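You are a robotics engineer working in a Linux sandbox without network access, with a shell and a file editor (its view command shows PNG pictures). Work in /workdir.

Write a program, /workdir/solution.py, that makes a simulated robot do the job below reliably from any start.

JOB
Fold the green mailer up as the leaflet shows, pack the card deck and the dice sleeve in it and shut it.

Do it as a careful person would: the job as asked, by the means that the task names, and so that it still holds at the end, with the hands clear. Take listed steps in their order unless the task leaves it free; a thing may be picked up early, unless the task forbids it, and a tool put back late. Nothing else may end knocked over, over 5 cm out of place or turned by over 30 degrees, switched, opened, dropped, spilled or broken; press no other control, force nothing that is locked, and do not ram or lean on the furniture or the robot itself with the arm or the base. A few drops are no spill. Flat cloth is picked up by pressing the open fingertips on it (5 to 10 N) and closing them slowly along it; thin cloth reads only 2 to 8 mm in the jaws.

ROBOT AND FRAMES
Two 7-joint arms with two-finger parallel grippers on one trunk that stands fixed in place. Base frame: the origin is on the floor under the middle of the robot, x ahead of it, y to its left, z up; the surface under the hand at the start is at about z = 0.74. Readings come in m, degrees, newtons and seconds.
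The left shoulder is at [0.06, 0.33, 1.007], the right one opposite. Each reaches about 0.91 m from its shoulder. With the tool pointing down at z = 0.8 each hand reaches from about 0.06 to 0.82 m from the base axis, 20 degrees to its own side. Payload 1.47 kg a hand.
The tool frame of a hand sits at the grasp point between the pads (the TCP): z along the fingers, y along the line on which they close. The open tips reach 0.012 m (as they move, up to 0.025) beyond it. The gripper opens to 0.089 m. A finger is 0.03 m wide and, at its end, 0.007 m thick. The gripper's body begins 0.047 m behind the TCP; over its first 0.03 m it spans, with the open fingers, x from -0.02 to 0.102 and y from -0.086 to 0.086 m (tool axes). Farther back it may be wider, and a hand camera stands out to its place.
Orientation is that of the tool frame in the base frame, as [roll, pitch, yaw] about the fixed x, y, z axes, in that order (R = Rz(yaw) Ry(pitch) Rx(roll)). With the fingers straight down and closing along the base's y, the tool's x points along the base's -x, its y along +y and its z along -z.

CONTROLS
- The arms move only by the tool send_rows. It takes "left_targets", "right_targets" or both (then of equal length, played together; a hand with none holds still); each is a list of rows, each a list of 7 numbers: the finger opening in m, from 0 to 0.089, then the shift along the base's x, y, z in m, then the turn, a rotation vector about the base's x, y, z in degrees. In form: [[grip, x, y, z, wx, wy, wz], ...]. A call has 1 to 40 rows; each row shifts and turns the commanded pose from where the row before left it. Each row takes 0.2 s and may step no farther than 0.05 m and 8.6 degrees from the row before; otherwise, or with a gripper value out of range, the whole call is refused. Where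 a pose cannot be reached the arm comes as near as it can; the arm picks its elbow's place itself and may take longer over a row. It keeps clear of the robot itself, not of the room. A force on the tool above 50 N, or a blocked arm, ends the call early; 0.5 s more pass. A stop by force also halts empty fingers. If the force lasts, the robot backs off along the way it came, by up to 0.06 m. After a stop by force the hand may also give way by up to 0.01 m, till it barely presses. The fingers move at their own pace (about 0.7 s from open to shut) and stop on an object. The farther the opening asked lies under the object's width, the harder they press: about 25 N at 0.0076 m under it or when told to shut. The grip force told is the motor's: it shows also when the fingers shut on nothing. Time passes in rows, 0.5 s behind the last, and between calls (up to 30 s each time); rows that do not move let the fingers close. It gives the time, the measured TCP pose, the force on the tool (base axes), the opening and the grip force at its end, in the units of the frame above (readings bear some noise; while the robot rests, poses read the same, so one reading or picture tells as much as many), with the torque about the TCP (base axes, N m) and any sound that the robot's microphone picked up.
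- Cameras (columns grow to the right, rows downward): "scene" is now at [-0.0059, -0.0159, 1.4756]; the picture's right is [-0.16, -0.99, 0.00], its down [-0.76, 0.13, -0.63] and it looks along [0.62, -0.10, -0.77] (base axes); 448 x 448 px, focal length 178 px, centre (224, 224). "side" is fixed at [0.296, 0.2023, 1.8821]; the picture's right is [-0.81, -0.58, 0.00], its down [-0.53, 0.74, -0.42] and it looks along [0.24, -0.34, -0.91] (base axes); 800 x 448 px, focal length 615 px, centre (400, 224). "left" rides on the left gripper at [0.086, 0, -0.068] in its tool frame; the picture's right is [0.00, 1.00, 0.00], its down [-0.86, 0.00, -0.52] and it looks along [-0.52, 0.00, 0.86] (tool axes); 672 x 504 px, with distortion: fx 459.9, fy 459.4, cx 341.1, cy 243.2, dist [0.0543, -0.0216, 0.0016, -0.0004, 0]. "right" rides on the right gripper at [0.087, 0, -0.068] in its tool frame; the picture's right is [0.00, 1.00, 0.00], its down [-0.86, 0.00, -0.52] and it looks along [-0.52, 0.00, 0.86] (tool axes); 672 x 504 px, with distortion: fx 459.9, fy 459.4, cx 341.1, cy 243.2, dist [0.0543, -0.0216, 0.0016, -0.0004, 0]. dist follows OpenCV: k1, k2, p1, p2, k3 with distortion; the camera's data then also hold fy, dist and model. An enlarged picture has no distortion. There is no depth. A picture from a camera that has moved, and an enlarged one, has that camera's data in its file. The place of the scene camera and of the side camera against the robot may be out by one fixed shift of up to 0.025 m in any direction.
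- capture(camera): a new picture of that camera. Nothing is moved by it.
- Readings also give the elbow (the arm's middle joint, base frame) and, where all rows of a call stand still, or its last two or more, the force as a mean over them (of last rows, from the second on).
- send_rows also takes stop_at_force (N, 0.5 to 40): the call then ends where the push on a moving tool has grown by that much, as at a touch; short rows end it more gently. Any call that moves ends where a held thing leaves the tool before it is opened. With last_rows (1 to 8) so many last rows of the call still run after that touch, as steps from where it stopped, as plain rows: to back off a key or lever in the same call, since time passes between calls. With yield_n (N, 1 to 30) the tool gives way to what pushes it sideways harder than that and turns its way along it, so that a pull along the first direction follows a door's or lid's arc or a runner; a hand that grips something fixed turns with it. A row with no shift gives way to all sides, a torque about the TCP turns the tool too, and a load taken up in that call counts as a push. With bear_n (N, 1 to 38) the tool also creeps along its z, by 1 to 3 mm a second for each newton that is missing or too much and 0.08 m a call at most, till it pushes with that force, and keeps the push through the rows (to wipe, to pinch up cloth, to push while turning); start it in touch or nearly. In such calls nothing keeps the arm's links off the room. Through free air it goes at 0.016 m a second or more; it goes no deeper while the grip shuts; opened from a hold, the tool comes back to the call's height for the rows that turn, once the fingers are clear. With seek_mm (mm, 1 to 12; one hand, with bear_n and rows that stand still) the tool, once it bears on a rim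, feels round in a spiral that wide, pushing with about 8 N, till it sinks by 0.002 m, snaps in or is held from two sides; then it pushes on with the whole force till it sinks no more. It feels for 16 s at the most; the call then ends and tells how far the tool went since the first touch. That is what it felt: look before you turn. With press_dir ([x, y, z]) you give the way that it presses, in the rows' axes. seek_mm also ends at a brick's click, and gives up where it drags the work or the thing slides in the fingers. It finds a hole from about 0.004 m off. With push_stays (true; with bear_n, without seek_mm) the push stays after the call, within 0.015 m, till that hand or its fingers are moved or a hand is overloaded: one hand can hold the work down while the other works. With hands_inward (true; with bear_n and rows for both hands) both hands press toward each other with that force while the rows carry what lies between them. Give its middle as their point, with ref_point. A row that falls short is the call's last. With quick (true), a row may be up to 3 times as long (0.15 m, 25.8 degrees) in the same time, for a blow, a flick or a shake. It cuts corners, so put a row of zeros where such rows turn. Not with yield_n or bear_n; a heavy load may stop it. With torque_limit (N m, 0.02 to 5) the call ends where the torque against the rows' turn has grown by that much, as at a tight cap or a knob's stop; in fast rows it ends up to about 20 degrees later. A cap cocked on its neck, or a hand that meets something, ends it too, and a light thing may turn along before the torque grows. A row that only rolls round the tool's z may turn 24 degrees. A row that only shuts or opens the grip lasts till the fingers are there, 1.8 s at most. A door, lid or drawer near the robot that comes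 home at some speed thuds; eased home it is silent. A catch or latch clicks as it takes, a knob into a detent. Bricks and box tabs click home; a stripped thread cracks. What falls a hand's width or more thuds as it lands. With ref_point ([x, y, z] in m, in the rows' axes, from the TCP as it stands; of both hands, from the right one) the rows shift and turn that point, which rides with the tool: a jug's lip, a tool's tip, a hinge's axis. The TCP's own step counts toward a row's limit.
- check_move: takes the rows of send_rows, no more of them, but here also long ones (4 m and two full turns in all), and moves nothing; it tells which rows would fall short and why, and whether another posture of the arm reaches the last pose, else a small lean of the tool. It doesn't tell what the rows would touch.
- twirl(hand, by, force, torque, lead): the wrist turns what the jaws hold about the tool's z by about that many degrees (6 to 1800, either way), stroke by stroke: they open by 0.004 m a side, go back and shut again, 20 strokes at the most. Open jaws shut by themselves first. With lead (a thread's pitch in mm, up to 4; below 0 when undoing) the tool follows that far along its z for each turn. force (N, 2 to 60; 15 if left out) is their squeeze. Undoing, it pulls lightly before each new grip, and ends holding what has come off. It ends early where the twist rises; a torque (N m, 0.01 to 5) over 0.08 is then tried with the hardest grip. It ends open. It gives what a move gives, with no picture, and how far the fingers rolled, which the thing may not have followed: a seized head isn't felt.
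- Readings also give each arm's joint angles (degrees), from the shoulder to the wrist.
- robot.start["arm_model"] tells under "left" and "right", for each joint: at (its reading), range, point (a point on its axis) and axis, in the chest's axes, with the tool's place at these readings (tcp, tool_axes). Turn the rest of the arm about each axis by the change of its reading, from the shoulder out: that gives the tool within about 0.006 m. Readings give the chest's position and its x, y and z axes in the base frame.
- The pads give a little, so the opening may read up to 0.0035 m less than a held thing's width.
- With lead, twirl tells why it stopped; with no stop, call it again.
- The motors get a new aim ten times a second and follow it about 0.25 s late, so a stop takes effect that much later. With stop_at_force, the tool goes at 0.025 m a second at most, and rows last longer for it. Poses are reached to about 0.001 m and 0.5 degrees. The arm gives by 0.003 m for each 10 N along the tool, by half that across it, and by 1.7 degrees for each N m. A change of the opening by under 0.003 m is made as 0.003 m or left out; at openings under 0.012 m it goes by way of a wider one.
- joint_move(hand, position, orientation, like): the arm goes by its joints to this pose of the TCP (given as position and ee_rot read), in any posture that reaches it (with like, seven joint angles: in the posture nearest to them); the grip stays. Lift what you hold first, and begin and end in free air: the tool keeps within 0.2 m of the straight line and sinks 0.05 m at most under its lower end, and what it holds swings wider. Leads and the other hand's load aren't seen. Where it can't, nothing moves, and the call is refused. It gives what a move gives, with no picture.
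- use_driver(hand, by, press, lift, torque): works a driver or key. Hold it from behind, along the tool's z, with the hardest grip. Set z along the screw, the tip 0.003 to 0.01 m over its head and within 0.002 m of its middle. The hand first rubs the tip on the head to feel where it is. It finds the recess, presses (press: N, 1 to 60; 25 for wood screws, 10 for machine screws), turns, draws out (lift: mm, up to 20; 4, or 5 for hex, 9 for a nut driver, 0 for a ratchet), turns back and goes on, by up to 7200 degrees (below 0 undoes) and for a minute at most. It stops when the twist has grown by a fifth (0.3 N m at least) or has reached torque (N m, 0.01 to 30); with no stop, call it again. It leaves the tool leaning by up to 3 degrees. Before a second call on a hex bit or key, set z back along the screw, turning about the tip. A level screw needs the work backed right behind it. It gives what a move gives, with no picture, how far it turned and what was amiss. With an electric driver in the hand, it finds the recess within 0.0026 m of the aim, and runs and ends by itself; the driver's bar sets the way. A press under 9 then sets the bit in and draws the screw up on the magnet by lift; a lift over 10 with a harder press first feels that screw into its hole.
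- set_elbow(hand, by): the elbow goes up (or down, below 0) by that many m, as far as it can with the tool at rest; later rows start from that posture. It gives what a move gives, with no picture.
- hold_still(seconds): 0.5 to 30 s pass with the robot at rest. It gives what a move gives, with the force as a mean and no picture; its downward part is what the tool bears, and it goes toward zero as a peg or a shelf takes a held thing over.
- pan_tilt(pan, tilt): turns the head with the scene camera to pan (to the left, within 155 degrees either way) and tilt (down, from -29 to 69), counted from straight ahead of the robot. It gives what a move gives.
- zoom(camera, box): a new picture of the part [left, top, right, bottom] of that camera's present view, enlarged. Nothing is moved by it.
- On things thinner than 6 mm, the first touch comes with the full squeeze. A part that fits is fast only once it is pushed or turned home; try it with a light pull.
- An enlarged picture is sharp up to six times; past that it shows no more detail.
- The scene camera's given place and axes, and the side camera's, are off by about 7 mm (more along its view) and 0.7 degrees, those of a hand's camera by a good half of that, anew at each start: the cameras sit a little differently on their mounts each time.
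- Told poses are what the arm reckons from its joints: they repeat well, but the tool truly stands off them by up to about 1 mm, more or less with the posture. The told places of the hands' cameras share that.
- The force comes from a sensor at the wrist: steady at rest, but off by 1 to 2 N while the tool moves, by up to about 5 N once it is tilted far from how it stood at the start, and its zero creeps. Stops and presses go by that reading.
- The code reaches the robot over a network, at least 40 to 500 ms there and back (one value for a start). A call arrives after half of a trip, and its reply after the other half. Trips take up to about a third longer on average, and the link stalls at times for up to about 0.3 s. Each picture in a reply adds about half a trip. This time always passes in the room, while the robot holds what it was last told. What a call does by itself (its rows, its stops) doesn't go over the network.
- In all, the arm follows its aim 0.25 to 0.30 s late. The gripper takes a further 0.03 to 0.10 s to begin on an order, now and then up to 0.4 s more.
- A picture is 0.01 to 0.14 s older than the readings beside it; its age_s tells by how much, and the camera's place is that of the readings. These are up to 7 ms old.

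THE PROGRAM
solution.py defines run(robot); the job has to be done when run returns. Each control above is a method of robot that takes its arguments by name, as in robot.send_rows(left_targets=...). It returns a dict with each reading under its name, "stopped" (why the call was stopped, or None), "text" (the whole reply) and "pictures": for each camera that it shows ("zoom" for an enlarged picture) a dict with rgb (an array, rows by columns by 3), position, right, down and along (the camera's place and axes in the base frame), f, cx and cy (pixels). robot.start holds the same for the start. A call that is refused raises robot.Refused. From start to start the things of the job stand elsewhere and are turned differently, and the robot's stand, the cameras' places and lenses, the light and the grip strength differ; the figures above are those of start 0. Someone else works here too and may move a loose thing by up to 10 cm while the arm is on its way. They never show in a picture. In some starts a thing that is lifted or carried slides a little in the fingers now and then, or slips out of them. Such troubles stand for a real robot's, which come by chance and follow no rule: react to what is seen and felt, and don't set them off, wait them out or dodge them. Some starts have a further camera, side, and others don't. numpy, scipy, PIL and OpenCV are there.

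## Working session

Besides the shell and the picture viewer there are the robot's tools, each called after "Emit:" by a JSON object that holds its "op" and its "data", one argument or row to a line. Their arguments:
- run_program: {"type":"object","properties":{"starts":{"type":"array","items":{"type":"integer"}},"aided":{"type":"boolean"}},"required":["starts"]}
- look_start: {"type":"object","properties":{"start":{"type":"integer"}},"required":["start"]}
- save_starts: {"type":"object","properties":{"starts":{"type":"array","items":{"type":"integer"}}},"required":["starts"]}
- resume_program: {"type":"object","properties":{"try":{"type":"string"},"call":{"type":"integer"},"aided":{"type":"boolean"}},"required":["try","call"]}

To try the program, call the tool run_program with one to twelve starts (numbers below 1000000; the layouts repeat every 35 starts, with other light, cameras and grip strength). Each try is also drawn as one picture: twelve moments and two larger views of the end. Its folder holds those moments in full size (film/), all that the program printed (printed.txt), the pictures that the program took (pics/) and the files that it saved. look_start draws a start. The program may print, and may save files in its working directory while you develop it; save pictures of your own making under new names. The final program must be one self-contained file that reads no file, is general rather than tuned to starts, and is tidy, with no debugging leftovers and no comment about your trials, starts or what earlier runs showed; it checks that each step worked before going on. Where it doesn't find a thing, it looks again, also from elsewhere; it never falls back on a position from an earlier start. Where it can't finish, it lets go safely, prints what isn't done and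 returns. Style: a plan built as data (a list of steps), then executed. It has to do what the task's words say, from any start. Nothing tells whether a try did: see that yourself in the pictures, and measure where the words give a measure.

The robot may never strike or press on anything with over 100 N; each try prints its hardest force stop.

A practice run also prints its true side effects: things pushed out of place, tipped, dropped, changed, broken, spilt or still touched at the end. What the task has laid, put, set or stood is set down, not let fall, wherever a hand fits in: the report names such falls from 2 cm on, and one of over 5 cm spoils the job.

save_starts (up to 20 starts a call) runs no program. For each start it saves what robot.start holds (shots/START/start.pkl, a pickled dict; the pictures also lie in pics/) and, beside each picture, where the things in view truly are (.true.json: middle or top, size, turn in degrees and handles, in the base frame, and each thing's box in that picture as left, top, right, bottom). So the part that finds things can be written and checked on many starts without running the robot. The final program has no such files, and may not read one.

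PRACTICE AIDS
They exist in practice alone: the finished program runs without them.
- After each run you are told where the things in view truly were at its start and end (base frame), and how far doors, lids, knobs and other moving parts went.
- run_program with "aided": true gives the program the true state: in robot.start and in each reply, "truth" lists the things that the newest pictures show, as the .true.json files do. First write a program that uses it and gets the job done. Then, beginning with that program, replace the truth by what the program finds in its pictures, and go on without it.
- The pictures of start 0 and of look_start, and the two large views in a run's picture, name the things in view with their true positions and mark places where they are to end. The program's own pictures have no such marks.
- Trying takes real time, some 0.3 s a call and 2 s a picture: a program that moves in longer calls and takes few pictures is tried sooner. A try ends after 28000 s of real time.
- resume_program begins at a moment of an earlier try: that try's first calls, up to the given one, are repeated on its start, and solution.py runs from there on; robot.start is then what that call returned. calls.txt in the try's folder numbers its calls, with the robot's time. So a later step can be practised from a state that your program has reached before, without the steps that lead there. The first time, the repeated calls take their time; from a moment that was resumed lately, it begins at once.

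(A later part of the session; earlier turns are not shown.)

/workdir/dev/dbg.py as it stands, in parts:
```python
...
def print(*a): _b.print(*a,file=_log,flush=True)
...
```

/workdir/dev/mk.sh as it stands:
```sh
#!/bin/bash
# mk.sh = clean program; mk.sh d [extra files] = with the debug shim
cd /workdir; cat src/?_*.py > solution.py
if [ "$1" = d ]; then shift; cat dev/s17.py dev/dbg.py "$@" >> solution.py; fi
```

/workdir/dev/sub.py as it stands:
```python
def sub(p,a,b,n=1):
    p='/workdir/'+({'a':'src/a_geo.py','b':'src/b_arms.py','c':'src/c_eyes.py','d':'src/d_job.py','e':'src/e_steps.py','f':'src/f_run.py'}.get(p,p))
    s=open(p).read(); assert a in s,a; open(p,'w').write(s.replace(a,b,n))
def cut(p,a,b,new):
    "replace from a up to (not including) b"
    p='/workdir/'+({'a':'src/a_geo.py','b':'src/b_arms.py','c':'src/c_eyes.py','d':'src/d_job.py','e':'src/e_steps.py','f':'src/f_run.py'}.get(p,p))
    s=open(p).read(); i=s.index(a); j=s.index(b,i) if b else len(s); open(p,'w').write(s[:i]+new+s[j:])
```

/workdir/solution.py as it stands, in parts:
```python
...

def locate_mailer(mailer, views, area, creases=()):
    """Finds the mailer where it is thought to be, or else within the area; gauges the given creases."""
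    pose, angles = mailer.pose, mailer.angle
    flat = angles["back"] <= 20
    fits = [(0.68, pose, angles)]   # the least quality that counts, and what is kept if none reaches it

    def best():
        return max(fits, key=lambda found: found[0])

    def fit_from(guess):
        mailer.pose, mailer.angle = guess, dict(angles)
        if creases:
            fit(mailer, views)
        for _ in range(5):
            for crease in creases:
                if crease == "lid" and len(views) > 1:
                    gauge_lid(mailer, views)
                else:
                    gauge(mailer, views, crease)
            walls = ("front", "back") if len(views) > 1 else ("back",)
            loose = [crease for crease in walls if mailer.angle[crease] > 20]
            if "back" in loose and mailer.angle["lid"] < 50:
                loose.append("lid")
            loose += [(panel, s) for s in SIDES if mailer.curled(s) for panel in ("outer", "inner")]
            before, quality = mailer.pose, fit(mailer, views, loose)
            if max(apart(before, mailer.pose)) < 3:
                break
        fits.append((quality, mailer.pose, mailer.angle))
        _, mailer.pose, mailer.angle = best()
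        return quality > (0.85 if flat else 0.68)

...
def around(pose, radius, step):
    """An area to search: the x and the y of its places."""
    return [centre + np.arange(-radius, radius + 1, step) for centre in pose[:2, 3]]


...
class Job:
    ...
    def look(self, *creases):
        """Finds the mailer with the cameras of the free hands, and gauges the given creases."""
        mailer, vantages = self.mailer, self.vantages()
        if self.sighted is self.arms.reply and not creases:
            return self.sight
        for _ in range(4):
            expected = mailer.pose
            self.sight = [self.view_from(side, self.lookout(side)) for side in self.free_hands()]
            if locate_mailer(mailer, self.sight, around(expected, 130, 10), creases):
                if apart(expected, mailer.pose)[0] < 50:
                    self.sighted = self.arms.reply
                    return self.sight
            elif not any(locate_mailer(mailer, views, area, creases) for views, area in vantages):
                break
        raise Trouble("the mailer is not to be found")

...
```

```bash
cd /workdir && python3 - <<'EOF'
import glob,re,collections,numpy as np
Q=collections.defaultdict(list)
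for d in sorted(glob.glob('runs/06[279]_*')+glob.glob('runs/073_*')):
    step=None;k=0
    for l in open(d+'/log.txt'):
        m=re.match(r'STEP (\d+)',l)
        if m: step=int(m[1])
        m=re.match(r'\s+look (\S*) ?v\d+ q=([\d.]+)(.*)',l)
        if m: Q[step,m[1].split(':')[0] if not m[1].startswith('v') else '', 'fr=90/' in m[3] and step in(9,10)].append(float(m[2]))
        m=re.match(r'\s+agree (\S*) v\d+ ([\d.]+)',l)
        if m: Q[step,'agree',False].append(float(m[2]))
for k,v in sorted(Q.items()): print(k,len(v),np.sort(v)[:4],np.median(v))
EOF
```

```text
(0, 'survey', False) 24 [0.54 0.58 0.59 0.61] 0.75
(1, '', False) 1 [0.99] 0.99
(2, '', False) 1 [1.] 1.0
(3, 'drag_to_edge', False) 69 [0.52 0.53 0.53 0.57] 0.77
(5, '', False) 24 [0.52 0.54 0.55 0.55] 0.685
(5, 'fold_front', False) 25 [0.76 0.76 0.77 0.77] 0.78
(6, '', False) 24 [0.76 0.88 0.89 0.89] 0.91
(6, 'fold_back', False) 24 [0.31 0.34 0.34 0.37] 0.495
(7, '', False) 24 [0.95 0.95 0.96 0.96] 0.97
(7, 'fold_ears', False) 1 [0.92] 0.92
(8, '', False) 24 [0.94 0.96 0.96 0.96] 0.965
(9, '', False) 24 [0.76 0.81 0.83 0.84] 0.86
(9, 'agree', False) 15 [0.76 0.78 0.78 0.78] 0.82
(9, 'roll_side', False) 30 [0.83 0.83 0.84 0.85] 0.895
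(9, 'roll_side', True) 24 [0.72 0.74 0.76 0.76] 0.83
(10, '', False) 5 [0.92 0.92 0.92 0.92] 0.92
(10, '', True) 19 [0.9  0.91 0.91 0.91] 0.93
(10, 'agree', False) 25 [0.75 0.77 0.78 0.78] 0.8
(10, 'roll_side', False) 24 [0.84 0.86 0.86 0.87] 0.9
(10, 'roll_side', True) 24 [0.78 0.78 0.79 0.81] 0.92
(11, '', False) 2 [0.92 0.95] 0.935
(11, 'pack', False) 35 [0.91 0.93 0.93 0.93] 0.94
(12, '', False) 4 [0.95 0.95 0.95 0.96] 0.95
(12, 'pack', False) 22 [0.92 0.93 0.93 0.94] 0.95
(13, '', False) 16 [0.95 0.97 0.98 0.98] 0.98
(13, 'fold_flaps', False) 32 [0.83 0.83 0.83 0.85] 0.915
(14, 'settle', False) 4 [0.97 0.98 0.99 1.  ] 0.985
(15, '', False) 16 [0.94 0.96 0.96 0.96] 0.98
(16, '', False) 16 [0.95 0.95 0.96 0.96] 0.98
```

```bash
cd /workdir && cat > /tmp/ed.py <<'EOF'
from sub import *
sub('c','''def locate_mailer(mailer, views, area, creases=()):
    """Finds the mailer where it is thought to be, or else within the area; gauges the given creases."""''','''def locate_mailer(mailer, views, area, creases=(), least=0.68):
    """Finds the mailer where it is thought to be, or else within the area; gauges the given creases."""''')
sub('c','fits = [(0.68, pose, angles)]','fits = [(least, pose, angles)]')
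sub('c','quality > (0.85 if flat else 0.68)','quality > (0.85 if flat else least)')
sub('d','''            return self.sight
        for _ in range(4):''','''            return self.sight
        least = 0.58 if self.holds else 0.68   # a hand on the mailer hides a part of it, but keeps it in place
        for _ in range(4):''')
sub('d','around(expected, 130, 10), creases):','around(expected, 130, 10), creases, least):')
EOF
dev/py /tmp/ed.py; dev/mk.sh d; python3 /tmp/dryv.py 330 566,-63,123 520,300,20 520,-300,20 | tail -1; python3 dev/dry.py | tail -5; dev/py dev/replay.py | tail -3; cat dev/replay.py | head -20; dev/mk.sh; awk 'length>120' solution.py; python3 -m pyflakes solution.py 2>&1 | head; cp solution.py dev/final_v3.py; diff dev/final_v2.py solution.py
```

```text
The mailer is folded, packed and shut.
"smoke test of the vision on recorded views"
from tv import *
E_=lambda s:[("front ear",s),("back ear",s)]
for ns,cr in (([2,3],[]),([33],['front']),([34,35],['back']),([37,38],E_(1)),([40],E_(-1)),([45,46],[('outer',1)]),([60,61],['tuck',('wing',1),('wing',-1)]),([63,64],['lid']),([65,66],['lid'])):
    D,V=get('042_start3',ns,{}); V[0].mounts.update(D[0]['mounts']); m=Mailer(D[0]['pose'],D[0]['angle']); m.locked={s for s in SIDES if m.angle['ridge',s]}; t0=time.time()
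    for k in range(2): r=locate_mailer(m,V,around(m.pose,130,10),cr)
    m.pose=shift(60,-70,0)@m.pose@turn((0,0,1),20); r2=locate_mailer(m,V,around(m.pose,130,10),cr)
    print(ns,r,r2,err(m,true(D[0])),[(round(m.angle[c]),D[-1]['known'][c]) for c in cr],round(time.time()-t0))
python3.13: No module named pyflakes
327c327
<     def play(self, frames, step=30, hold=0, touch=None):
---
>     def play(self, frames, step=30, hold=0, touch=None, slack=15):
352c352
<                     require(not stopped and missed < 15, stopped or "a pose is out of reach")
---
>                     require(not stopped and missed < slack, stopped or "a pose is out of reach")
372c372,373
<         self.go(side, self.aim[side] @ shift(0, 0, -distance))
---
>         """Draws a hand back along its fingers, as far as the arm can follow."""
>         self.go(side, self.aim[side] @ shift(0, 0, -distance), slack=math.inf)
387c388
<             self.go(side, self.aloft(side, self.aim[side]), step=45)
---
>             self.go(side, self.aloft(side, self.aim[side]), step=45, slack=80)
585c586
< def locate_mailer(mailer, views, area, creases=()):
---
> def locate_mailer(mailer, views, area, creases=(), least=0.68):
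589c590
<     fits = [(0.68, pose, angles)]   # the least quality that counts, and what is kept if none reaches it
---
>     fits = [(least, pose, angles)]   # the least quality that counts, and what is kept if none reaches it
614c615
<         return quality > (0.85 if flat else 0.68)
---
>         return quality > (0.85 if flat else least)
751a753
>         least = 0.58 if self.holds else 0.68   # a hand on the mailer hides a part of it, but keeps it in place
755c757
<             if locate_mailer(mailer, self.sight, around(expected, 130, 10), creases):
---
>             if locate_mailer(mailer, self.sight, around(expected, 130, 10), creases, least):
840,842c842
<     arms, mailer, pose = job.arms, job.mailer, job.mailer.pose
<     arms.swing(side, side_grip(pose, side, 130), side_grip(pose, side, 12), opening=32)
<     job.confirm(-side)
---
>     arms, mailer = job.arms, job.mailer
845a846,850
>     job.look()
>     pose = mailer.pose
>     arms.swing(side, side_grip(pose, side, 130), side_grip(pose, side, 12), opening=32)
>     if not assisted:
>         job.confirm(-side)
861c866
<         panel, (u, v), along, camera = ("wing", side), (105, 175), (-1, -0.5, 0), (0, 1, 0)
---
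>         panel, spot, along, camera, way_in = ("wing", side), (110, 170, 0), (-1, -0.2, 0), (0, 1, 0), (45, 9, 0)
863,869c868,872
<         panel, (u, v), along, camera = ("back ear", side), (117.3, 86.5), (-0.45, -1, 0), OUTWARD
< 
<     def grip(above):
<         return job.mailer.frame(panel) @ tool((u, v + above, 0), along, camera, side=side)
< 
<     job.arms.swing(side, grip(70), grip(0), opening=24)
<     job.arms.go(side, grip(0), step=15, hold=2)
---
>         panel, spot, along, camera, way_in = ("back ear", side), (117.3, 86.5, 0), (-0.45, -1, 0), OUTWARD, (0, 70, 0)
>     before, grip = (job.mailer.frame(panel) @ tool(at, along, camera, side=side) for at in (np.add(spot, way_in), spot))
>     job.arms.swing(side, before, grip, opening=24)
>     job.confirm(-side)
>     job.arms.go(side, grip, step=15, hold=2)
1091c1094
<             if arms.clicks < 2:
---
>             if arms.clicks < 2 and (height > 65 or arms.push(side) < 30):
1103c1106,1107
<     put_at(job, on_table(510, -70 * side, -90 + 22 * side), side)
---
>     twist = 10 if mailer.curled(side) else 22   # a wing is within reach only while the mailer stands nearly square
>     put_at(job, on_table(510, -70 * side, -90 + twist * side), side)
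```

```bash
cd /workdir && dev/py dev/replay.py | cut -c1-150; cmp solution.py dev/final_v3.py && echo same
```

```text
[2, 3] True True [-1.14 -0.66  0.37] [] 13
[33] True True [-0.37  1.76 -0.03] [(80, 79.6)] 2
[34, 35] True True [ 0.44  0.44 -0.11] [(77, 75.8)] 4
[37, 38] True True [0.6  0.79 0.22] [(94, 91.3), (84, 83.8)] 6
[40] True True [0.53 0.04 0.55] [(90, 90.1), (88, 84.2)] 2
[45, 46] True True [0.79 0.6  0.04] [(90, 89.6)] 4
[60, 61] True True [0.6  0.39 0.36] [(82, 83.2), (102, 103.6), (98, 98.9)] 4
[63, 64] True True [-0.04  0.46 -0.04] [(90, 91.1)] 5
[65, 66] True True [ 0.59  0.13 -0.04] [(83, 83.8)] 3
same
```

Emit:
{"op": "run_program", "data": {
  "starts": [210,211,212,213,214,215,216,217,218,219,220,221]
}}

```text
start 210: the program ran to its end; ended at 1059 s after 544 calls; force stops 0; side effects: none; picture: runs/074_start210/film.png
truly, at the start (base frame, m): green mailer middle [0.528, -0.086, 0.741], turned -117.0 degrees; card deck middle [0.695, 0.146, 0.749], turned 143.0 degrees; green mailer inside top [0.532, -0.088, 0.742], turned -117.0 degrees; dice sleeve middle [0.56, -0.461, 0.751], turned 1.0 degrees; green mailer right inner wall middle [0.443, -0.254, 0.741], turned to 0.0 degrees (shut 90.0, open 0.0); green mailer right wall top middle [0.458, -0.224, 0.741], turned to 0.0 degrees (shut 90.0, open 0.0); green mailer right back ear middle [0.551, -0.223, 0.741], turned to 0.0 degrees (shut 90.0, open 0.0); green mailer right lid wing middle [0.631, -0.257, 0.741], turned to 0.0 degrees (shut 90.0, open 0.0); green mailer right outer wall middle [0.473, -0.195, 0.741], turned to -0.0 degrees (shut 90.0, open 0.0); green mailer right front ear middle [0.404, -0.148, 0.741], turned to -0.0 degrees (shut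 90.0, open 0.0); green mailer back wall middle [0.604, -0.125, 0.741], turned to -0.0 degrees (shut 90.0, open 0.0); green mailer lid middle [0.678, -0.163, 0.741], turned to -0.0 degrees (shut 90.0, open 0.0); green mailer tuck flap middle [0.749, -0.199, 0.741], turned to -0.0 degrees (shut 90.0, open 0.0); green mailer front wall middle [0.453, -0.048, 0.741], turned to 0.0 degrees (shut 90.0, open 0.0)
truly, at the end (base frame, m): green mailer middle [0.51, 0.002, 0.741], turned -93.0 degrees; card deck middle [0.512, 0.002, 0.751], turned 87.0 degrees; green mailer inside top [0.514, 0.002, 0.742], turned -93.0 degrees; dice sleeve middle [0.497, 0.005, 0.772], turned 88.0 degrees; green mailer left wall top middle [0.515, 0.091, 0.803], turned to 88.5 degrees (shut 90.0, open 0.0); green mailer right wall top middle [0.506, -0.087, 0.803], turned to 88.6 degrees (shut 90.0, open 0.0); green mailer left outer wall middle [0.515, 0.093, 0.772], turned to 89.6 degrees (shut 90.0, open 0.0); green mailer right outer wall middle [0.506, -0.089, 0.772], turned to 89.6 degrees (shut 90.0, open 0.0); green mailer left front ear middle [0.484, 0.092, 0.771], turned to 89.5 degrees (shut 90.0, open 0.0); green mailer left inner wall middle [0.514, 0.088, 0.773], turned to 91.5 degrees (shut 90.0, open 0.0); green mailer left lid wing middle [0.514, 0.081, 0.778], turned to 98.5 degrees (shut 90.0, open 0.0); green mailer right inner wall middle [0.506, -0.084, 0.773], turned to 91.4 degrees (shut 90.0, open 0.0); green mailer right back ear middle [0.535, -0.088, 0.77], turned to 90.0 degrees (shut 90.0, open 0.0); green mailer right lid wing middle [0.506, -0.075, 0.778], turned to 103.2 degrees (shut 90.0, open 0.0); green mailer left back ear middle [0.544, 0.089,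 0.77], turned to 89.5 degrees (shut 90.0, open 0.0); green mailer right front ear middle [0.476, -0.085, 0.771], turned to 89.7 degrees (shut 90.0, open 0.0)
truly, parts that move: green mailer right inner wall turns from 90 (shut) to 0 (open) degrees: 0 at the start, 0 to 101.7 on the way, 91.4 at the end; green mailer right wall top turns from 90 (shut) to 0 (open) degrees: 0 at the start, 0 to 102.9 on the way, 88.6 at the end; green mailer right back ear turns from 90 (shut) to 0 (open) degrees: 0 at the start, -35.3 to 156.7 on the way, 90 at the end; green mailer right lid wing turns from 90 (shut) to 0 (open) degrees: 0 at the start, 0 to 172 on the way, 103.2 at the end; green mailer right outer wall turns from 90 (shut) to 0 (open) degrees: -0 at the start, -0 to 90.5 on the way, 89.6 at the end; green mailer right front ear turns from 90 (shut) to 0 (open) degrees: -0 at the start, -10.3 to 165.4 on the way, 89.7 at the end; green mailer back wall turns from 90 (shut) to 0 (open) degrees: -0 at the start, -0.7 to 145.3 on the way, 91.1 at the end; green mailer lid turns from 90 (shut) to 0 (open) degrees: -0 at the start, -0.7 to 91.2 on the way, 91.2 at the end
The mailer is folded, packed and shut.

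start 211: the program ran to its end; ended at 1150 s after 531 calls; force stops 0; side effects: none; picture: runs/074_start211/film.png
truly, at the start (base frame, m): green mailer middle [0.491, -0.029, 0.741], turned -106.0 degrees; card deck middle [0.426, 0.34, 0.749], turned -95.0 degrees; green mailer inside top [0.495, -0.03, 0.742], turned -106.0 degrees; dice sleeve middle [0.444, -0.426, 0.751], turned 46.0 degrees; green mailer right inner wall middle [0.44, -0.21, 0.741], turned to 0.0 degrees (shut 90.0, open 0.0); green mailer right wall top middle [0.449, -0.178, 0.741], turned to 0.0 degrees (shut 90.0, open 0.0); green mailer right outer wall middle [0.458, -0.146, 0.741], turned to -0.0 degrees (shut 90.0, open 0.0); green mailer right back ear middle [0.54, -0.159, 0.741], turned to 0.0 degrees (shut 90.0, open 0.0); green mailer right front ear middle [0.381, -0.114, 0.741], turned to -0.0 degrees (shut 90.0, open 0.0); green mailer right lid wing middle [0.625, -0.177, 0.741], turned to 0.0 degrees (shut 90.0, open 0.0); green mailer left front ear middle [0.442, 0.101, 0.741], turned to -0.0 degrees (shut 90.0, open 0.0); green mailer left inner wall middle [0.543, 0.152, 0.741], turned to 0.0 degrees (shut 90.0, open 0.0); green mailer left wall top middle [0.534, 0.12, 0.741], turned to 0.0 degrees (shut 90.0, open 0.0); green mailer left outer wall middle [0.525, 0.088, 0.741], turned to -0.0 degrees (shut 90.0, open 0.0); green mailer back wall middle [0.572, -0.052, 0.741], turned to -0.0 degrees (shut 90.0, open 0.0); green mailer front wall middle [0.41, -0.006, 0.741], turned to 0.0 degrees (shut 90.0, open 0.0)
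truly, at the end (base frame, m): green mailer middle [0.516, 0.003, 0.741], turned -92.0 degrees; card deck middle [0.521, 0.002, 0.751], turned 88.0 degrees; green mailer inside top [0.52, 0.003, 0.742], turned -92.0 degrees; dice sleeve middle [0.503, 0.003, 0.772], turned 88.0 degrees; green mailer left wall top middle [0.519, 0.092, 0.803], turned to 88.7 degrees (shut 90.0, open 0.0); green mailer right wall top middle [0.514, -0.085, 0.803], turned to 90.1 degrees (shut 90.0, open 0.0); green mailer left outer wall middle [0.519, 0.094, 0.772], turned to 89.6 degrees (shut 90.0, open 0.0); green mailer right outer wall middle [0.514, -0.088, 0.772], turned to 89.6 degrees (shut 90.0, open 0.0); green mailer left inner wall middle [0.519, 0.089, 0.773], turned to 91.2 degrees (shut 90.0, open 0.0); green mailer right inner wall middle [0.514, -0.083, 0.773], turned to 89.9 degrees (shut 90.0, open 0.0); green mailer left front ear middle [0.489, 0.093, 0.771], turned to 89.5 degrees (shut 90.0, open 0.0); green mailer left lid wing middle [0.519, 0.082, 0.778], turned to 99.1 degrees (shut 90.0, open 0.0); green mailer right back ear middle [0.543, -0.086, 0.77], turned to 89.9 degrees (shut 90.0, open 0.0); green mailer right lid wing middle [0.514, -0.074, 0.778], turned to 103.2 degrees (shut 90.0, open 0.0); green mailer right front ear middle [0.483, -0.084, 0.771], turned to 89.8 degrees (shut 90.0, open 0.0); green mailer left back ear middle [0.549, 0.091, 0.77], turned to 89.5 degrees (shut 90.0, open 0.0)
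truly, parts that move: green mailer right inner wall turns from 90 (shut) to 0 (open) degrees: 0 at the start, 0 to 106.7 on the way, 89.9 at the end; green mailer right wall top turns from 90 (shut) to 0 (open) degrees: 0 at the start, 0 to 103.2 on the way, 90.1 at the end; green mailer right outer wall turns from 90 (shut) to 0 (open) degrees: -0 at the start, -0 to 90.5 on the way, 89.6 at the end; green mailer right back ear turns from 90 (shut) to 0 (open) degrees: 0 at the start, -35.1 to 156.5 on the way, 89.9 at the end; green mailer right front ear turns from 90 (shut) to 0 (open) degrees: -0 at the start, -10 to 166.8 on the way, 89.8 at the end; green mailer right lid wing turns from 90 (shut) to 0 (open) degrees: 0 at the start, 0 to 172 on the way, 103.2 at the end; green mailer left front ear turns from 90 (shut) to 0 (open) degrees: -0 at the start, -10 to 166.1 on the way, 89.5 at the end; green mailer left inner wall turns from 90 (shut) to 0 (open) degrees: 0 at the start, 0 to 106.2 on the way, 91.2 at the end
The mailer is folded, packed and shut.

start 212: the program ran to its end; ended at 897 s after 295 calls; force stops 0; side effects: none; picture: runs/074_start212/film.png
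truly, at the start (base frame, m): green mailer middle [0.598, -0.132, 0.741], turned -119.0 degrees; card deck middle [0.743, 0.091, 0.751], turned 124.0 degrees; green mailer inside top [0.601, -0.134, 0.742], turned -119.0 degrees; dice sleeve middle [0.735, -0.438, 0.751], turned -151.0 degrees
truly, at the end (base frame, m): green mailer middle [0.529, 0.006, 0.741], turned -90.0 degrees; card deck middle [0.531, 0.41, 0.749], turned 124.0 degrees; green mailer inside top [0.533, 0.006, 0.742], turned -90.0 degrees; dice sleeve middle [0.735, -0.438, 0.751], turned -151.0 degrees; green mailer right inner wall middle [0.529, -0.182, 0.741], turned to 0.1 degrees (shut 90.0, open 0.0); green mailer left inner wall middle [0.528, 0.194, 0.743], turned to 0.9 degrees (shut 90.0, open 0.0); green mailer right wall top middle [0.529, -0.15, 0.741], turned to 0.3 degrees (shut 90.0, open 0.0); green mailer right front ear middle [0.474, -0.106, 0.77], turned to -1.1 degrees (shut 90.0, open 0.0); green mailer left wall top middle [0.528, 0.161, 0.742], turned to 1.1 degrees (shut 90.0, open 0.0); green mailer left front ear middle [0.473, 0.117, 0.77], turned to -1.2 degrees (shut 90.0, open 0.0); green mailer right outer wall middle [0.529, -0.116, 0.741], turned to 0.0 degrees (shut 90.0, open 0.0); green mailer right back ear middle [0.612, -0.102, 0.754], turned to 33.9 degrees (shut 90.0, open 0.0); green mailer left outer wall middle [0.528, 0.128, 0.741], turned to 0.4 degrees (shut 90.0, open 0.0); green mailer left back ear middle [0.611, 0.118, 0.742], turned to 1.2 degrees (shut 90.0, open 0.0); green mailer right lid wing middle [0.698, -0.1, 0.741], turned to 0.6 degrees (shut 90.0, open 0.0); green mailer left lid wing middle [0.697, 0.112, 0.742], turned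 to 1.2 degrees (shut 90.0, open 0.0)
truly, parts that move: green mailer right inner wall turns from 90 (shut) to 0 (open) degrees: 0 at the start, 0 to 0.1 on the way, 0.1 at the end; green mailer right wall top turns from 90 (shut) to 0 (open) degrees: 0 at the start, 0 to 0.3 on the way, 0.3 at the end; green mailer right outer wall turns from 90 (shut) to 0 (open) degrees: -0 at the start, -0 to 0.6 on the way, 0 at the end; green mailer right back ear turns from 90 (shut) to 0 (open) degrees: 0 at the start, 0 to 66.9 on the way, 33.9 at the end; green mailer right front ear turns from 90 (shut) to 0 (open) degrees: -0 at the start, -10.3 to -0 on the way, -1.1 at the end; green mailer right lid wing turns from 90 (shut) to 0 (open) degrees: 0 at the start, 0 to 0.8 on the way, 0.6 at the end; green mailer back wall turns from 90 (shut) to 0 (open) degrees: 0 at the start, -4.8 to 0.8 on the way, -0.1 at the end; green mailer front wall turns from 90 (shut) to 0 (open) degrees: -0 at the start, -0 to 146 on the way, 87.3 at the end
Could not fold up the back wall: the right hand shut to 4.8 mm and missed its hold
Could not fold up the back wall: the mailer is not to be found
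Could not fold up the back wall: the mailer is not to be found
Could not fold up the back wall: the mailer is not to be found
Could not fold up the back wall: the mailer is not to be found
Could not fold up the back wall: the mailer is not to be found
Not done: fold up the back wall; fold in the right ears; fold in the left ears; roll in the right side wall; roll in the left side wall; pack the card deck; pack the dice sleeve; fold the wings and the tuck; keep the dice sleeve clear of the wings; shut the lid; press the lid home

start 213: the program ran to its end; ended at 1089 s after 576 calls; force stops 0; side effects: none; picture: runs/074_start213/film.png
truly, at the start (base frame, m): green mailer middle [0.569, 0.037, 0.741], turned -44.0 degrees; card deck middle [0.535, 0.336, 0.749], turned -151.0 degrees; green mailer inside top [0.572, 0.04, 0.742], turned -44.0 degrees; dice sleeve middle [0.514, -0.221, 0.751], turned -42.0 degrees; green mailer right front ear middle [0.593, -0.1, 0.741], turned to -0.0 degrees (shut 90.0, open 0.0); green mailer left back ear middle [0.545, 0.175, 0.741], turned to 0.0 degrees (shut 90.0, open 0.0); green mailer left inner wall middle [0.433, 0.167, 0.741], turned to -0.0 degrees (shut 90.0, open 0.0); green mailer left wall top middle [0.456, 0.144, 0.741], turned to -0.0 degrees (shut 90.0, open 0.0); green mailer left outer wall middle [0.48, 0.122, 0.741], turned to -0.0 degrees (shut 90.0, open 0.0); green mailer left lid wing middle [0.609, 0.233, 0.741], turned to 0.0 degrees (shut 90.0, open 0.0); green mailer right wall top middle [0.681, -0.07, 0.741], turned to 0.0 degrees (shut 90.0, open 0.0); green mailer right inner wall middle [0.705, -0.092, 0.741], turned to 0.0 degrees (shut 90.0, open 0.0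); green mailer right outer wall middle [0.657, -0.047, 0.741], turned to -0.0 degrees (shut 90.0, open 0.0); green mailer front wall middle [0.511, -0.024, 0.741], turned to 0.0 degrees (shut 90.0, open 0.0); green mailer left front ear middle [0.431, 0.055, 0.741], turned to -0.0 degrees (shut 90.0, open 0.0); green mailer back wall middle [0.627, 0.099, 0.741], turned to -0.0 degrees (shut 90.0, open 0.0)
truly, at the end (base frame, m): green mailer middle [0.515, 0.005, 0.741], turned -92.0 degrees; card deck middle [0.518, 0.004, 0.751], turned 87.0 degrees; green mailer inside top [0.519, 0.005, 0.742], turned -92.0 degrees; dice sleeve middle [0.501, 0.004, 0.772], turned -93.0 degrees; green mailer left wall top middle [0.518, 0.094, 0.803], turned to 87.6 degrees (shut 90.0, open 0.0); green mailer right wall top middle [0.512, -0.083, 0.803], turned to 88.2 degrees (shut 90.0, open 0.0); green mailer left outer wall middle [0.519, 0.096, 0.772], turned to 89.6 degrees (shut 90.0, open 0.0); green mailer right outer wall middle [0.512, -0.086, 0.772], turned to 89.6 degrees (shut 90.0, open 0.0); green mailer left inner wall middle [0.518, 0.091, 0.773], turned to 92.4 degrees (shut 90.0, open 0.0); green mailer left front ear middle [0.488, 0.095, 0.771], turned to 89.5 degrees (shut 90.0, open 0.0); green mailer left lid wing middle [0.518, 0.084, 0.778], turned to 98.3 degrees (shut 90.0, open 0.0); green mailer right inner wall middle [0.512, -0.081, 0.773], turned to 91.8 degrees (shut 90.0, open 0.0); green mailer right back ear middle [0.542, -0.084, 0.77], turned to 89.5 degrees (shut 90.0, open 0.0); green mailer right lid wing middle [0.512, -0.072, 0.778], turned to 103.2 degrees (shut 90.0, open 0.0); green mailer left back ear middle [0.548, 0.093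, 0.77], turned to 89.5 degrees (shut 90.0, open 0.0); green mailer right front ear middle [0.482, -0.082, 0.771], turned to 89.6 degrees (shut 90.0, open 0.0)
truly, parts that move: green mailer right front ear turns from 90 (shut) to 0 (open) degrees: -0 at the start, -10 to 167.1 on the way, 89.6 at the end; green mailer left back ear turns from 90 (shut) to 0 (open) degrees: 0 at the start, -1.2 to 156.7 on the way, 89.5 at the end; green mailer left inner wall turns from 90 (shut) to 0 (open) degrees: -0 at the start, -0 to 95.6 on the way, 92.4 at the end; green mailer left wall top turns from 90 (shut) to 0 (open) degrees: -0 at the start, -0 to 103.8 on the way, 87.6 at the end; green mailer left outer wall turns from 90 (shut) to 0 (open) degrees: -0 at the start, -0 to 90.4 on the way, 89.6 at the end; green mailer left lid wing turns from 90 (shut) to 0 (open) degrees: 0 at the start, 0 to 172 on the way, 98.3 at the end; green mailer right wall top turns from 90 (shut) to 0 (open) degrees: 0 at the start, 0 to 103.3 on the way, 88.2 at the end; green mailer right inner wall turns from 90 (shut) to 0 (open) degrees: 0 at the start, 0 to 98.8 on the way, 91.8 at the end
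The mailer is folded, packed and shut.

start 214: the program ran to its end; ended at 1181 s after 597 calls; force stops 0; side effects: none; picture: runs/074_start214/film.png
truly, at the start (base frame, m): green mailer middle [0.574, 0.037, 0.741], turned -148.0 degrees; card deck middle [0.614, 0.297, 0.749], turned 94.0 degrees; green mailer inside top [0.576, 0.034, 0.742], turned -148.0 degrees; dice sleeve middle [0.623, -0.313, 0.751], turned 34.0 degrees; green mailer right lid wing middle [0.574, -0.162, 0.741], turned to 0.0 degrees (shut 90.0, open 0.0); green mailer right back ear middle [0.523, -0.093, 0.741], turned to 0.0 degrees (shut 90.0, open 0.0); green mailer lid middle [0.663, -0.105, 0.741], turned to -0.0 degrees (shut 90.0, open 0.0); green mailer back wall middle [0.619, -0.035, 0.741], turned to -0.0 degrees (shut 90.0, open 0.0); green mailer tuck flap middle [0.706, -0.173, 0.741], turned to -0.0 degrees (shut 90.0, open 0.0); green mailer right outer wall middle [0.471, -0.028, 0.741], turned to -0.0 degrees (shut 90.0, open 0.0); green mailer right wall top middle [0.443, -0.045, 0.741], turned to 0.0 degrees (shut 90.0, open 0.0); green mailer right inner wall middle [0.415, -0.063, 0.741], turned to 0.0 degrees (shut 90.0, open 0.0); green mailer front wall middle [0.529, 0.108, 0.741], turned to 0.0 degrees (shut 90.0, open 0.0); green mailer right front ear middle [0.435, 0.048, 0.741], turned to -0.0 degrees (shut 90.0, open 0.0); green mailer left lid wing middle [0.753, -0.05, 0.741], turned to 0.0 degrees (shut 90.0, open 0.0); green mailer left back ear middle [0.713, 0.026, 0.741], turned to 0.0 degrees (shut 90.0, open 0.0)
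truly, at the end (base frame, m): green mailer middle [0.514, 0.007, 0.741], turned -92.0 degrees; card deck middle [0.516, 0.002, 0.751], turned -90.0 degrees; green mailer inside top [0.518, 0.007, 0.742], turned -92.0 degrees; dice sleeve middle [0.5, 0.011, 0.772], turned 86.0 degrees; green mailer left wall top middle [0.517, 0.095, 0.803], turned to 89.5 degrees (shut 90.0, open 0.0); green mailer right wall top middle [0.512, -0.082, 0.803], turned to 88.4 degrees (shut 90.0, open 0.0); green mailer left outer wall middle [0.517, 0.098, 0.772], turned to 89.6 degrees (shut 90.0, open 0.0); green mailer left inner wall middle [0.517, 0.093, 0.773], turned to 90.8 degrees (shut 90.0, open 0.0); green mailer right outer wall middle [0.511, -0.084, 0.772], turned to 89.6 degrees (shut 90.0, open 0.0); green mailer left front ear middle [0.487, 0.096, 0.771], turned to 89.5 degrees (shut 90.0, open 0.0); green mailer left lid wing middle [0.517, 0.086, 0.778], turned to 98.7 degrees (shut 90.0, open 0.0); green mailer right inner wall middle [0.512, -0.079, 0.773], turned to 91.6 degrees (shut 90.0, open 0.0); green mailer left back ear middle [0.547, 0.094, 0.77], turned to 89.5 degrees (shut 90.0, open 0.0); green mailer right back ear middle [0.541, -0.083, 0.77], turned to 90.0 degrees (shut 90.0, open 0.0); green mailer right lid wing middle [0.512, -0.07, 0.778], turned to 103.2 degrees (shut 90.0, open 0.0); green mailer right front ear middle [0.481, -0.081, 0.771], turned to 89.8 degrees (shut 90.0, open 0.0)
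truly, parts that move: green mailer right lid wing turns from 90 (shut) to 0 (open) degrees: 0 at the start, 0 to 172 on the way, 103.2 at the end; green mailer right back ear turns from 90 (shut) to 0 (open) degrees: 0 at the start, -34.8 to 155.4 on the way, 90 at the end; green mailer lid turns from 90 (shut) to 0 (open) degrees: -0 at the start, -0.7 to 91.1 on the way, 91.1 at the end; green mailer back wall turns from 90 (shut) to 0 (open) degrees: -0 at the start, -0.8 to 145.6 on the way, 91.1 at the end; green mailer tuck flap turns from 90 (shut) to 0 (open) degrees: -0 at the start, -0 to 133.1 on the way, 88.5 at the end; green mailer right outer wall turns from 90 (shut) to 0 (open) degrees: -0 at the start, -0 to 90.5 on the way, 89.6 at the end; green mailer right wall top turns from 90 (shut) to 0 (open) degrees: 0 at the start, 0 to 103 on the way, 88.4 at the end; green mailer right inner wall turns from 90 (shut) to 0 (open) degrees: 0 at the start, 0 to 106.6 on the way, 91.6 at the end
Could not pack the dice sleeve: the dice sleeve slipped out
The mailer is folded, packed and shut.

start 215: the program ran to its end; ended at 1161 s after 583 calls; force stops 0; side effects: none; picture: runs/074_start215/film.png
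truly, at the start (base frame, m): green mailer middle [0.576, -0.162, 0.741], turned -14.0 degrees; card deck middle [0.63, 0.289, 0.749], turned -174.0 degrees; green mailer inside top [0.577, -0.158, 0.742], turned -14.0 degrees; dice sleeve middle [0.5, -0.395, 0.751], turned 54.0 degrees; green mailer left lid wing middle [0.515, 0.028, 0.741], turned to 0.0 degrees (shut 90.0, open 0.0); green mailer left back ear middle [0.488, -0.054, 0.741], turned to 0.0 degrees (shut 90.0, open 0.0); green mailer lid middle [0.617, 0.001, 0.741], turned to -0.0 degrees (shut 90.0, open 0.0); green mailer tuck flap middle [0.636, 0.079, 0.741], turned to -0.0 degrees (shut 90.0, open 0.0); green mailer left wall top middle [0.425, -0.124, 0.741], turned to -0.0 degrees (shut 90.0, open 0.0); green mailer left inner wall middle [0.393, -0.116, 0.741], turned to -0.0 degrees (shut 90.0, open 0.0); green mailer left outer wall middle [0.458, -0.132, 0.741], turned to -0.0 degrees (shut 90.0, open 0.0); green mailer back wall middle [0.597, -0.08, 0.741], turned to -0.0 degrees (shut 90.0, open 0.0); green mailer left front ear middle [0.447, -0.215, 0.741], turned to -0.0 degrees (shut 90.0, open 0.0); green mailer right lid wing middle [0.72, -0.024, 0.741], turned to 0.0 degrees (shut 90.0, open 0.0); green mailer front wall middle [0.555, -0.244, 0.741], turned to 0.0 degrees (shut 90.0, open 0.0); green mailer right back ear middle [0.705, -0.109, 0.741], turned to 0.0 degrees (shut 90.0, open 0.0)
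truly, at the end (base frame, m): green mailer middle [0.516, 0.003, 0.741], turned -90.0 degrees; card deck middle [0.517, 0.006, 0.751], turned 90.0 degrees; green mailer inside top [0.52, 0.003, 0.742], turned -90.0 degrees; dice sleeve middle [0.503, -0.003, 0.772], turned 91.0 degrees; green mailer left wall top middle [0.516, 0.092, 0.803], turned to 87.9 degrees (shut 90.0, open 0.0); green mailer right wall top middle [0.517, -0.085, 0.803], turned to 90.0 degrees (shut 90.0, open 0.0); green mailer left outer wall middle [0.516, 0.094, 0.772], turned to 89.6 degrees (shut 90.0, open 0.0); green mailer right outer wall middle [0.517, -0.088, 0.772], turned to 89.6 degrees (shut 90.0, open 0.0); green mailer left inner wall middle [0.516, 0.089, 0.773], turned to 92.1 degrees (shut 90.0, open 0.0); green mailer left lid wing middle [0.516, 0.082, 0.778], turned to 98.5 degrees (shut 90.0, open 0.0); green mailer right inner wall middle [0.517, -0.083, 0.773], turned to 90.1 degrees (shut 90.0, open 0.0); green mailer left front ear middle [0.485, 0.092, 0.771], turned to 89.5 degrees (shut 90.0, open 0.0); green mailer left back ear middle [0.545, 0.092, 0.77], turned to 89.5 degrees (shut 90.0, open 0.0); green mailer right front ear middle [0.486, -0.085, 0.771], turned to 89.9 degrees (shut 90.0, open 0.0); green mailer right lid wing middle [0.517, -0.074, 0.778], turned to 103.2 degrees (shut 90.0, open 0.0); green mailer right back ear middle [0.546, -0.085, 0.77], turned to 89.8 degrees (shut 90.0, open 0.0)
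truly, parts that move: green mailer left lid wing turns from 90 (shut) to 0 (open) degrees: 0 at the start, 0 to 172 on the way, 98.5 at the end; green mailer left back ear turns from 90 (shut) to 0 (open) degrees: 0 at the start, -1.2 to 157.5 on the way, 89.5 at the end; green mailer lid turns from 90 (shut) to 0 (open) degrees: -0 at the start, -0.6 to 91.2 on the way, 91.2 at the end; green mailer tuck flap turns from 90 (shut) to 0 (open) degrees: -0 at the start, -0 to 135.8 on the way, 88.4 at the end; green mailer left wall top turns from 90 (shut) to 0 (open) degrees: -0 at the start, -0 to 103.4 on the way, 87.9 at the end; green mailer left inner wall turns from 90 (shut) to 0 (open) degrees: -0 at the start, -0 to 104.4 on the way, 92.1 at the end; green mailer left outer wall turns from 90 (shut) to 0 (open) degrees: -0 at the start, -0 to 90.4 on the way, 89.6 at the end; green mailer back wall turns from 90 (shut) to 0 (open) degrees: -0 at the start, -0.7 to 145.4 on the way, 91 at the end
Could not put the card deck aside: the left hand shut to 48.7 mm and missed its hold
The mailer is folded, packed and shut.

start 216: the program ran to its end; ended at 1232 s after 543 calls; force stops 0; side effects: none; picture: runs/074_start216/film.png
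truly, at the start (base frame, m): green mailer middle [0.5, 0.128, 0.741], turned -104.0 degrees; card deck middle [0.623, 0.431, 0.749], turned 98.0 degrees; green mailer inside top [0.504, 0.127, 0.742], turned -104.0 degrees; dice sleeve middle [0.417, -0.246, 0.751], turned -122.0 degrees; green mailer left front ear middle [0.448, 0.257, 0.741], turned to -0.0 degrees (shut 90.0, open 0.0); green mailer left wall top middle [0.539, 0.278, 0.741], turned to 0.0 degrees (shut 90.0, open 0.0); green mailer left inner wall middle [0.547, 0.31, 0.741], turned to 0.0 degrees (shut 90.0, open 0.0); green mailer left outer wall middle [0.53, 0.246, 0.741], turned to -0.0 degrees (shut 90.0, open 0.0); green mailer front wall middle [0.418, 0.149, 0.741], turned to 0.0 degrees (shut 90.0, open 0.0); green mailer left back ear middle [0.608, 0.216, 0.741], turned to 0.0 degrees (shut 90.0, open 0.0); green mailer right inner wall middle [0.453, -0.054, 0.741], turned to 0.0 degrees (shut 90.0, open 0.0); green mailer back wall middle [0.582, 0.107, 0.741], turned to -0.0 degrees (shut 90.0, open 0.0); green mailer right wall top middle [0.461, -0.022, 0.741], turned to 0.0 degrees (shut 90.0, open 0.0); green mailer right front ear middle [0.392, 0.04, 0.741], turned to -0.0 degrees (shut 90.0, open 0.0); green mailer right outer wall middle [0.469, 0.01, 0.741], turned to -0.0 degrees (shut 90.0, open 0.0); green mailer left lid wing middle [0.69, 0.188, 0.741], turned to 0.0 degrees (shut 90.0, open 0.0)
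truly, at the end (base frame, m): green mailer middle [0.512, 0.004, 0.741], turned -91.0 degrees; card deck middle [0.512, 0.003, 0.751], turned -90.0 degrees; green mailer inside top [0.516, 0.004, 0.742], turned -91.0 degrees; green mailer left wall top middle [0.513, 0.093, 0.803], turned to 88.2 degrees (shut 90.0, open 0.0); green mailer right wall top middle [0.511, -0.085, 0.803], turned to 88.7 degrees (shut 90.0, open 0.0); green mailer left outer wall middle [0.513, 0.095, 0.772], turned to 89.6 degrees (shut 90.0, open 0.0); green mailer right outer wall middle [0.511, -0.087, 0.772], turned to 89.6 degrees (shut 90.0, open 0.0); green mailer left inner wall middle [0.513, 0.09, 0.773], turned to 91.8 degrees (shut 90.0, open 0.0); green mailer left lid wing middle [0.513, 0.083, 0.778], turned to 99.3 degrees (shut 90.0, open 0.0); green mailer left front ear middle [0.483, 0.093, 0.771], turned to 89.5 degrees (shut 90.0, open 0.0); green mailer right inner wall middle [0.511, -0.082, 0.773], turned to 91.3 degrees (shut 90.0, open 0.0); green mailer left back ear middle [0.542, 0.092, 0.77], turned to 89.5 degrees (shut 90.0, open 0.0); green mailer right back ear middle [0.54, -0.085, 0.77], turned to 89.5 degrees (shut 90.0, open 0.0); green mailer right lid wing middle [0.51, -0.073, 0.778], turned to 103.2 degrees (shut 90.0, open 0.0); green mailer right front ear middle [0.48, -0.084, 0.771], turned to 89.6 degrees (shut 90.0, open 0.0); green mailer lid middle [0.512, 0.004, 0.801], turned to 91.1 degrees (shut 90.0, open 0.0)
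truly, parts that move: green mailer left front ear turns from 90 (shut) to 0 (open) degrees: -0 at the start, -10.2 to 167.3 on the way, 89.5 at the end; green mailer left wall top turns from 90 (shut) to 0 (open) degrees: 0 at the start, 0 to 103.7 on the way, 88.2 at the end; green mailer left inner wall turns from 90 (shut) to 0 (open) degrees: 0 at the start, 0 to 105.8 on the way, 91.8 at the end; green mailer left outer wall turns from 90 (shut) to 0 (open) degrees: -0 at the start, -0.1 to 90.4 on the way, 89.6 at the end; green mailer front wall turns from 90 (shut) to 0 (open) degrees: 0 at the start, 0 to 145.9 on the way, 89.2 at the end; green mailer left back ear turns from 90 (shut) to 0 (open) degrees: 0 at the start, -1.2 to 157.6 on the way, 89.5 at the end; green mailer right inner wall turns from 90 (shut) to 0 (open) degrees: 0 at the start, 0 to 106.3 on the way, 91.3 at the end; green mailer back wall turns from 90 (shut) to 0 (open) degrees: -0 at the start, -0.7 to 145.7 on the way, 91.2 at the end
The mailer is folded, packed and shut.

start 217: the program ran to its end; ended at 1361 s after 733 calls; force stops 0; side effects: none; picture: runs/074_start217/film.png
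truly, at the start (base frame, m): green mailer middle [0.58, 0.007, 0.741], turned -33.0 degrees; card deck middle [0.424, 0.299, 0.749], turned -15.0 degrees; green mailer inside top [0.583, 0.01, 0.742], turned -33.0 degrees; dice sleeve middle [0.576, -0.261, 0.751], turned -136.0 degrees; green mailer left inner wall middle [0.423, 0.109, 0.741], turned to 0.0 degrees (shut 90.0, open 0.0); green mailer left wall top middle [0.45, 0.091, 0.741], turned to 0.0 degrees (shut 90.0, open 0.0); green mailer left back ear middle [0.532, 0.137, 0.741], turned to 0.0 degrees (shut 90.0, open 0.0); green mailer left outer wall middle [0.478, 0.073, 0.741], turned to -0.0 degrees (shut 90.0, open 0.0); green mailer front wall middle [0.535, -0.064, 0.741], turned to 0.0 degrees (shut 90.0, open 0.0); green mailer left lid wing middle [0.584, 0.206, 0.741], turned to 0.0 degrees (shut 90.0, open 0.0); green mailer left front ear middle [0.441, -0.002, 0.741], turned to -0.0 degrees (shut 90.0, open 0.0); green mailer right front ear middle [0.629, -0.124, 0.741], turned to -0.0 degrees (shut 90.0, open 0.0); green mailer back wall middle [0.626, 0.078, 0.741], turned to -0.0 degrees (shut 90.0, open 0.0); green mailer lid middle [0.672, 0.147, 0.741], turned to -0.0 degrees (shut 90.0, open 0.0); green mailer right outer wall middle [0.683, -0.06, 0.741], turned to -0.0 degrees (shut 90.0, open 0.0); green mailer tuck flap middle [0.715, 0.215, 0.741], turned to -0.0 degrees (shut 90.0, open 0.0)
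truly, at the end (base frame, m): green mailer middle [0.548, 0.002, 0.741], turned -103.0 degrees; card deck middle [0.55, 0.001, 0.751], turned -103.0 degrees; green mailer inside top [0.552, 0.001, 0.742], turned -103.0 degrees; dice sleeve middle [0.535, 0.004, 0.772], turned -104.0 degrees; green mailer left lid wing middle [0.561, 0.081, 0.813], turned to 98.3 degrees (shut 90.0, open 0.0); green mailer left wall top middle [0.568, 0.089, 0.803], turned to 88.3 degrees (shut 90.0, open 0.0); green mailer right wall top middle [0.528, -0.084, 0.803], turned to 87.8 degrees (shut 90.0, open 0.0); green mailer right lid wing middle [0.526, -0.072, 0.814], turned to 103.1 degrees (shut 90.0, open 0.0); green mailer left front ear middle [0.54, 0.095, 0.77], turned to 89.5 degrees (shut 90.0, open 0.0); green mailer right back ear middle [0.556, -0.091, 0.77], turned to 89.5 degrees (shut 90.0, open 0.0); green mailer left outer wall middle [0.569, 0.091, 0.772], turned to 89.6 degrees (shut 90.0, open 0.0); green mailer right outer wall middle [0.527, -0.086, 0.772], turned to 89.6 degrees (shut 90.0, open 0.0); green mailer left inner wall middle [0.568, 0.086, 0.773], turned to 91.1 degrees (shut 90.0, open 0.0); green mailer right inner wall middle [0.528, -0.081, 0.773], turned to 91.8 degrees (shut 90.0, open 0.0); green mailer tuck flap middle [0.489, 0.016, 0.85], turned to 56.9 degrees (shut 90.0, open 0.0); green mailer left back ear middle [0.597, 0.082, 0.77], turned to 89.5 degrees (shut 90.0, open 0.0)
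truly, parts that move: green mailer left inner wall turns from 90 (shut) to 0 (open) degrees: 0 at the start, 0 to 97.3 on the way, 91.1 at the end; green mailer left wall top turns from 90 (shut) to 0 (open) degrees: 0 at the start, 0 to 103.3 on the way, 88.3 at the end; green mailer left back ear turns from 90 (shut) to 0 (open) degrees: 0 at the start, -1.2 to 157.5 on the way, 89.5 at the end; green mailer left outer wall turns from 90 (shut) to 0 (open) degrees: -0 at the start, -0 to 90.4 on the way, 89.6 at the end; green mailer front wall turns from 90 (shut) to 0 (open) degrees: 0 at the start, 0 to 145.7 on the way, 90.8 at the end; green mailer left lid wing turns from 90 (shut) to 0 (open) degrees: 0 at the start, 0 to 172 on the way, 98.3 at the end; green mailer left front ear turns from 90 (shut) to 0 (open) degrees: -0 at the start, -9.7 to 167.4 on the way, 89.5 at the end; green mailer right front ear turns from 90 (shut) to 0 (open) degrees: -0 at the start, -9.7 to 165.6 on the way, 89.5 at the end
Could not shut the lid: a crease stands at 58 degrees
Could not shut the lid: a crease stands at 56 degrees
Could not shut the lid: a crease stands at 56 degrees
Could not shut the lid: a crease stands at 56 degrees
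Could not shut the lid: a crease stands at 56 degrees
Could not shut the lid: a crease stands at 56 degrees
Not done: shut the lid; press the lid home

start 218: the program ran to its end; ended at 1050 s after 560 calls; force stops 0; side effects: none; picture: runs/074_start218/film.png
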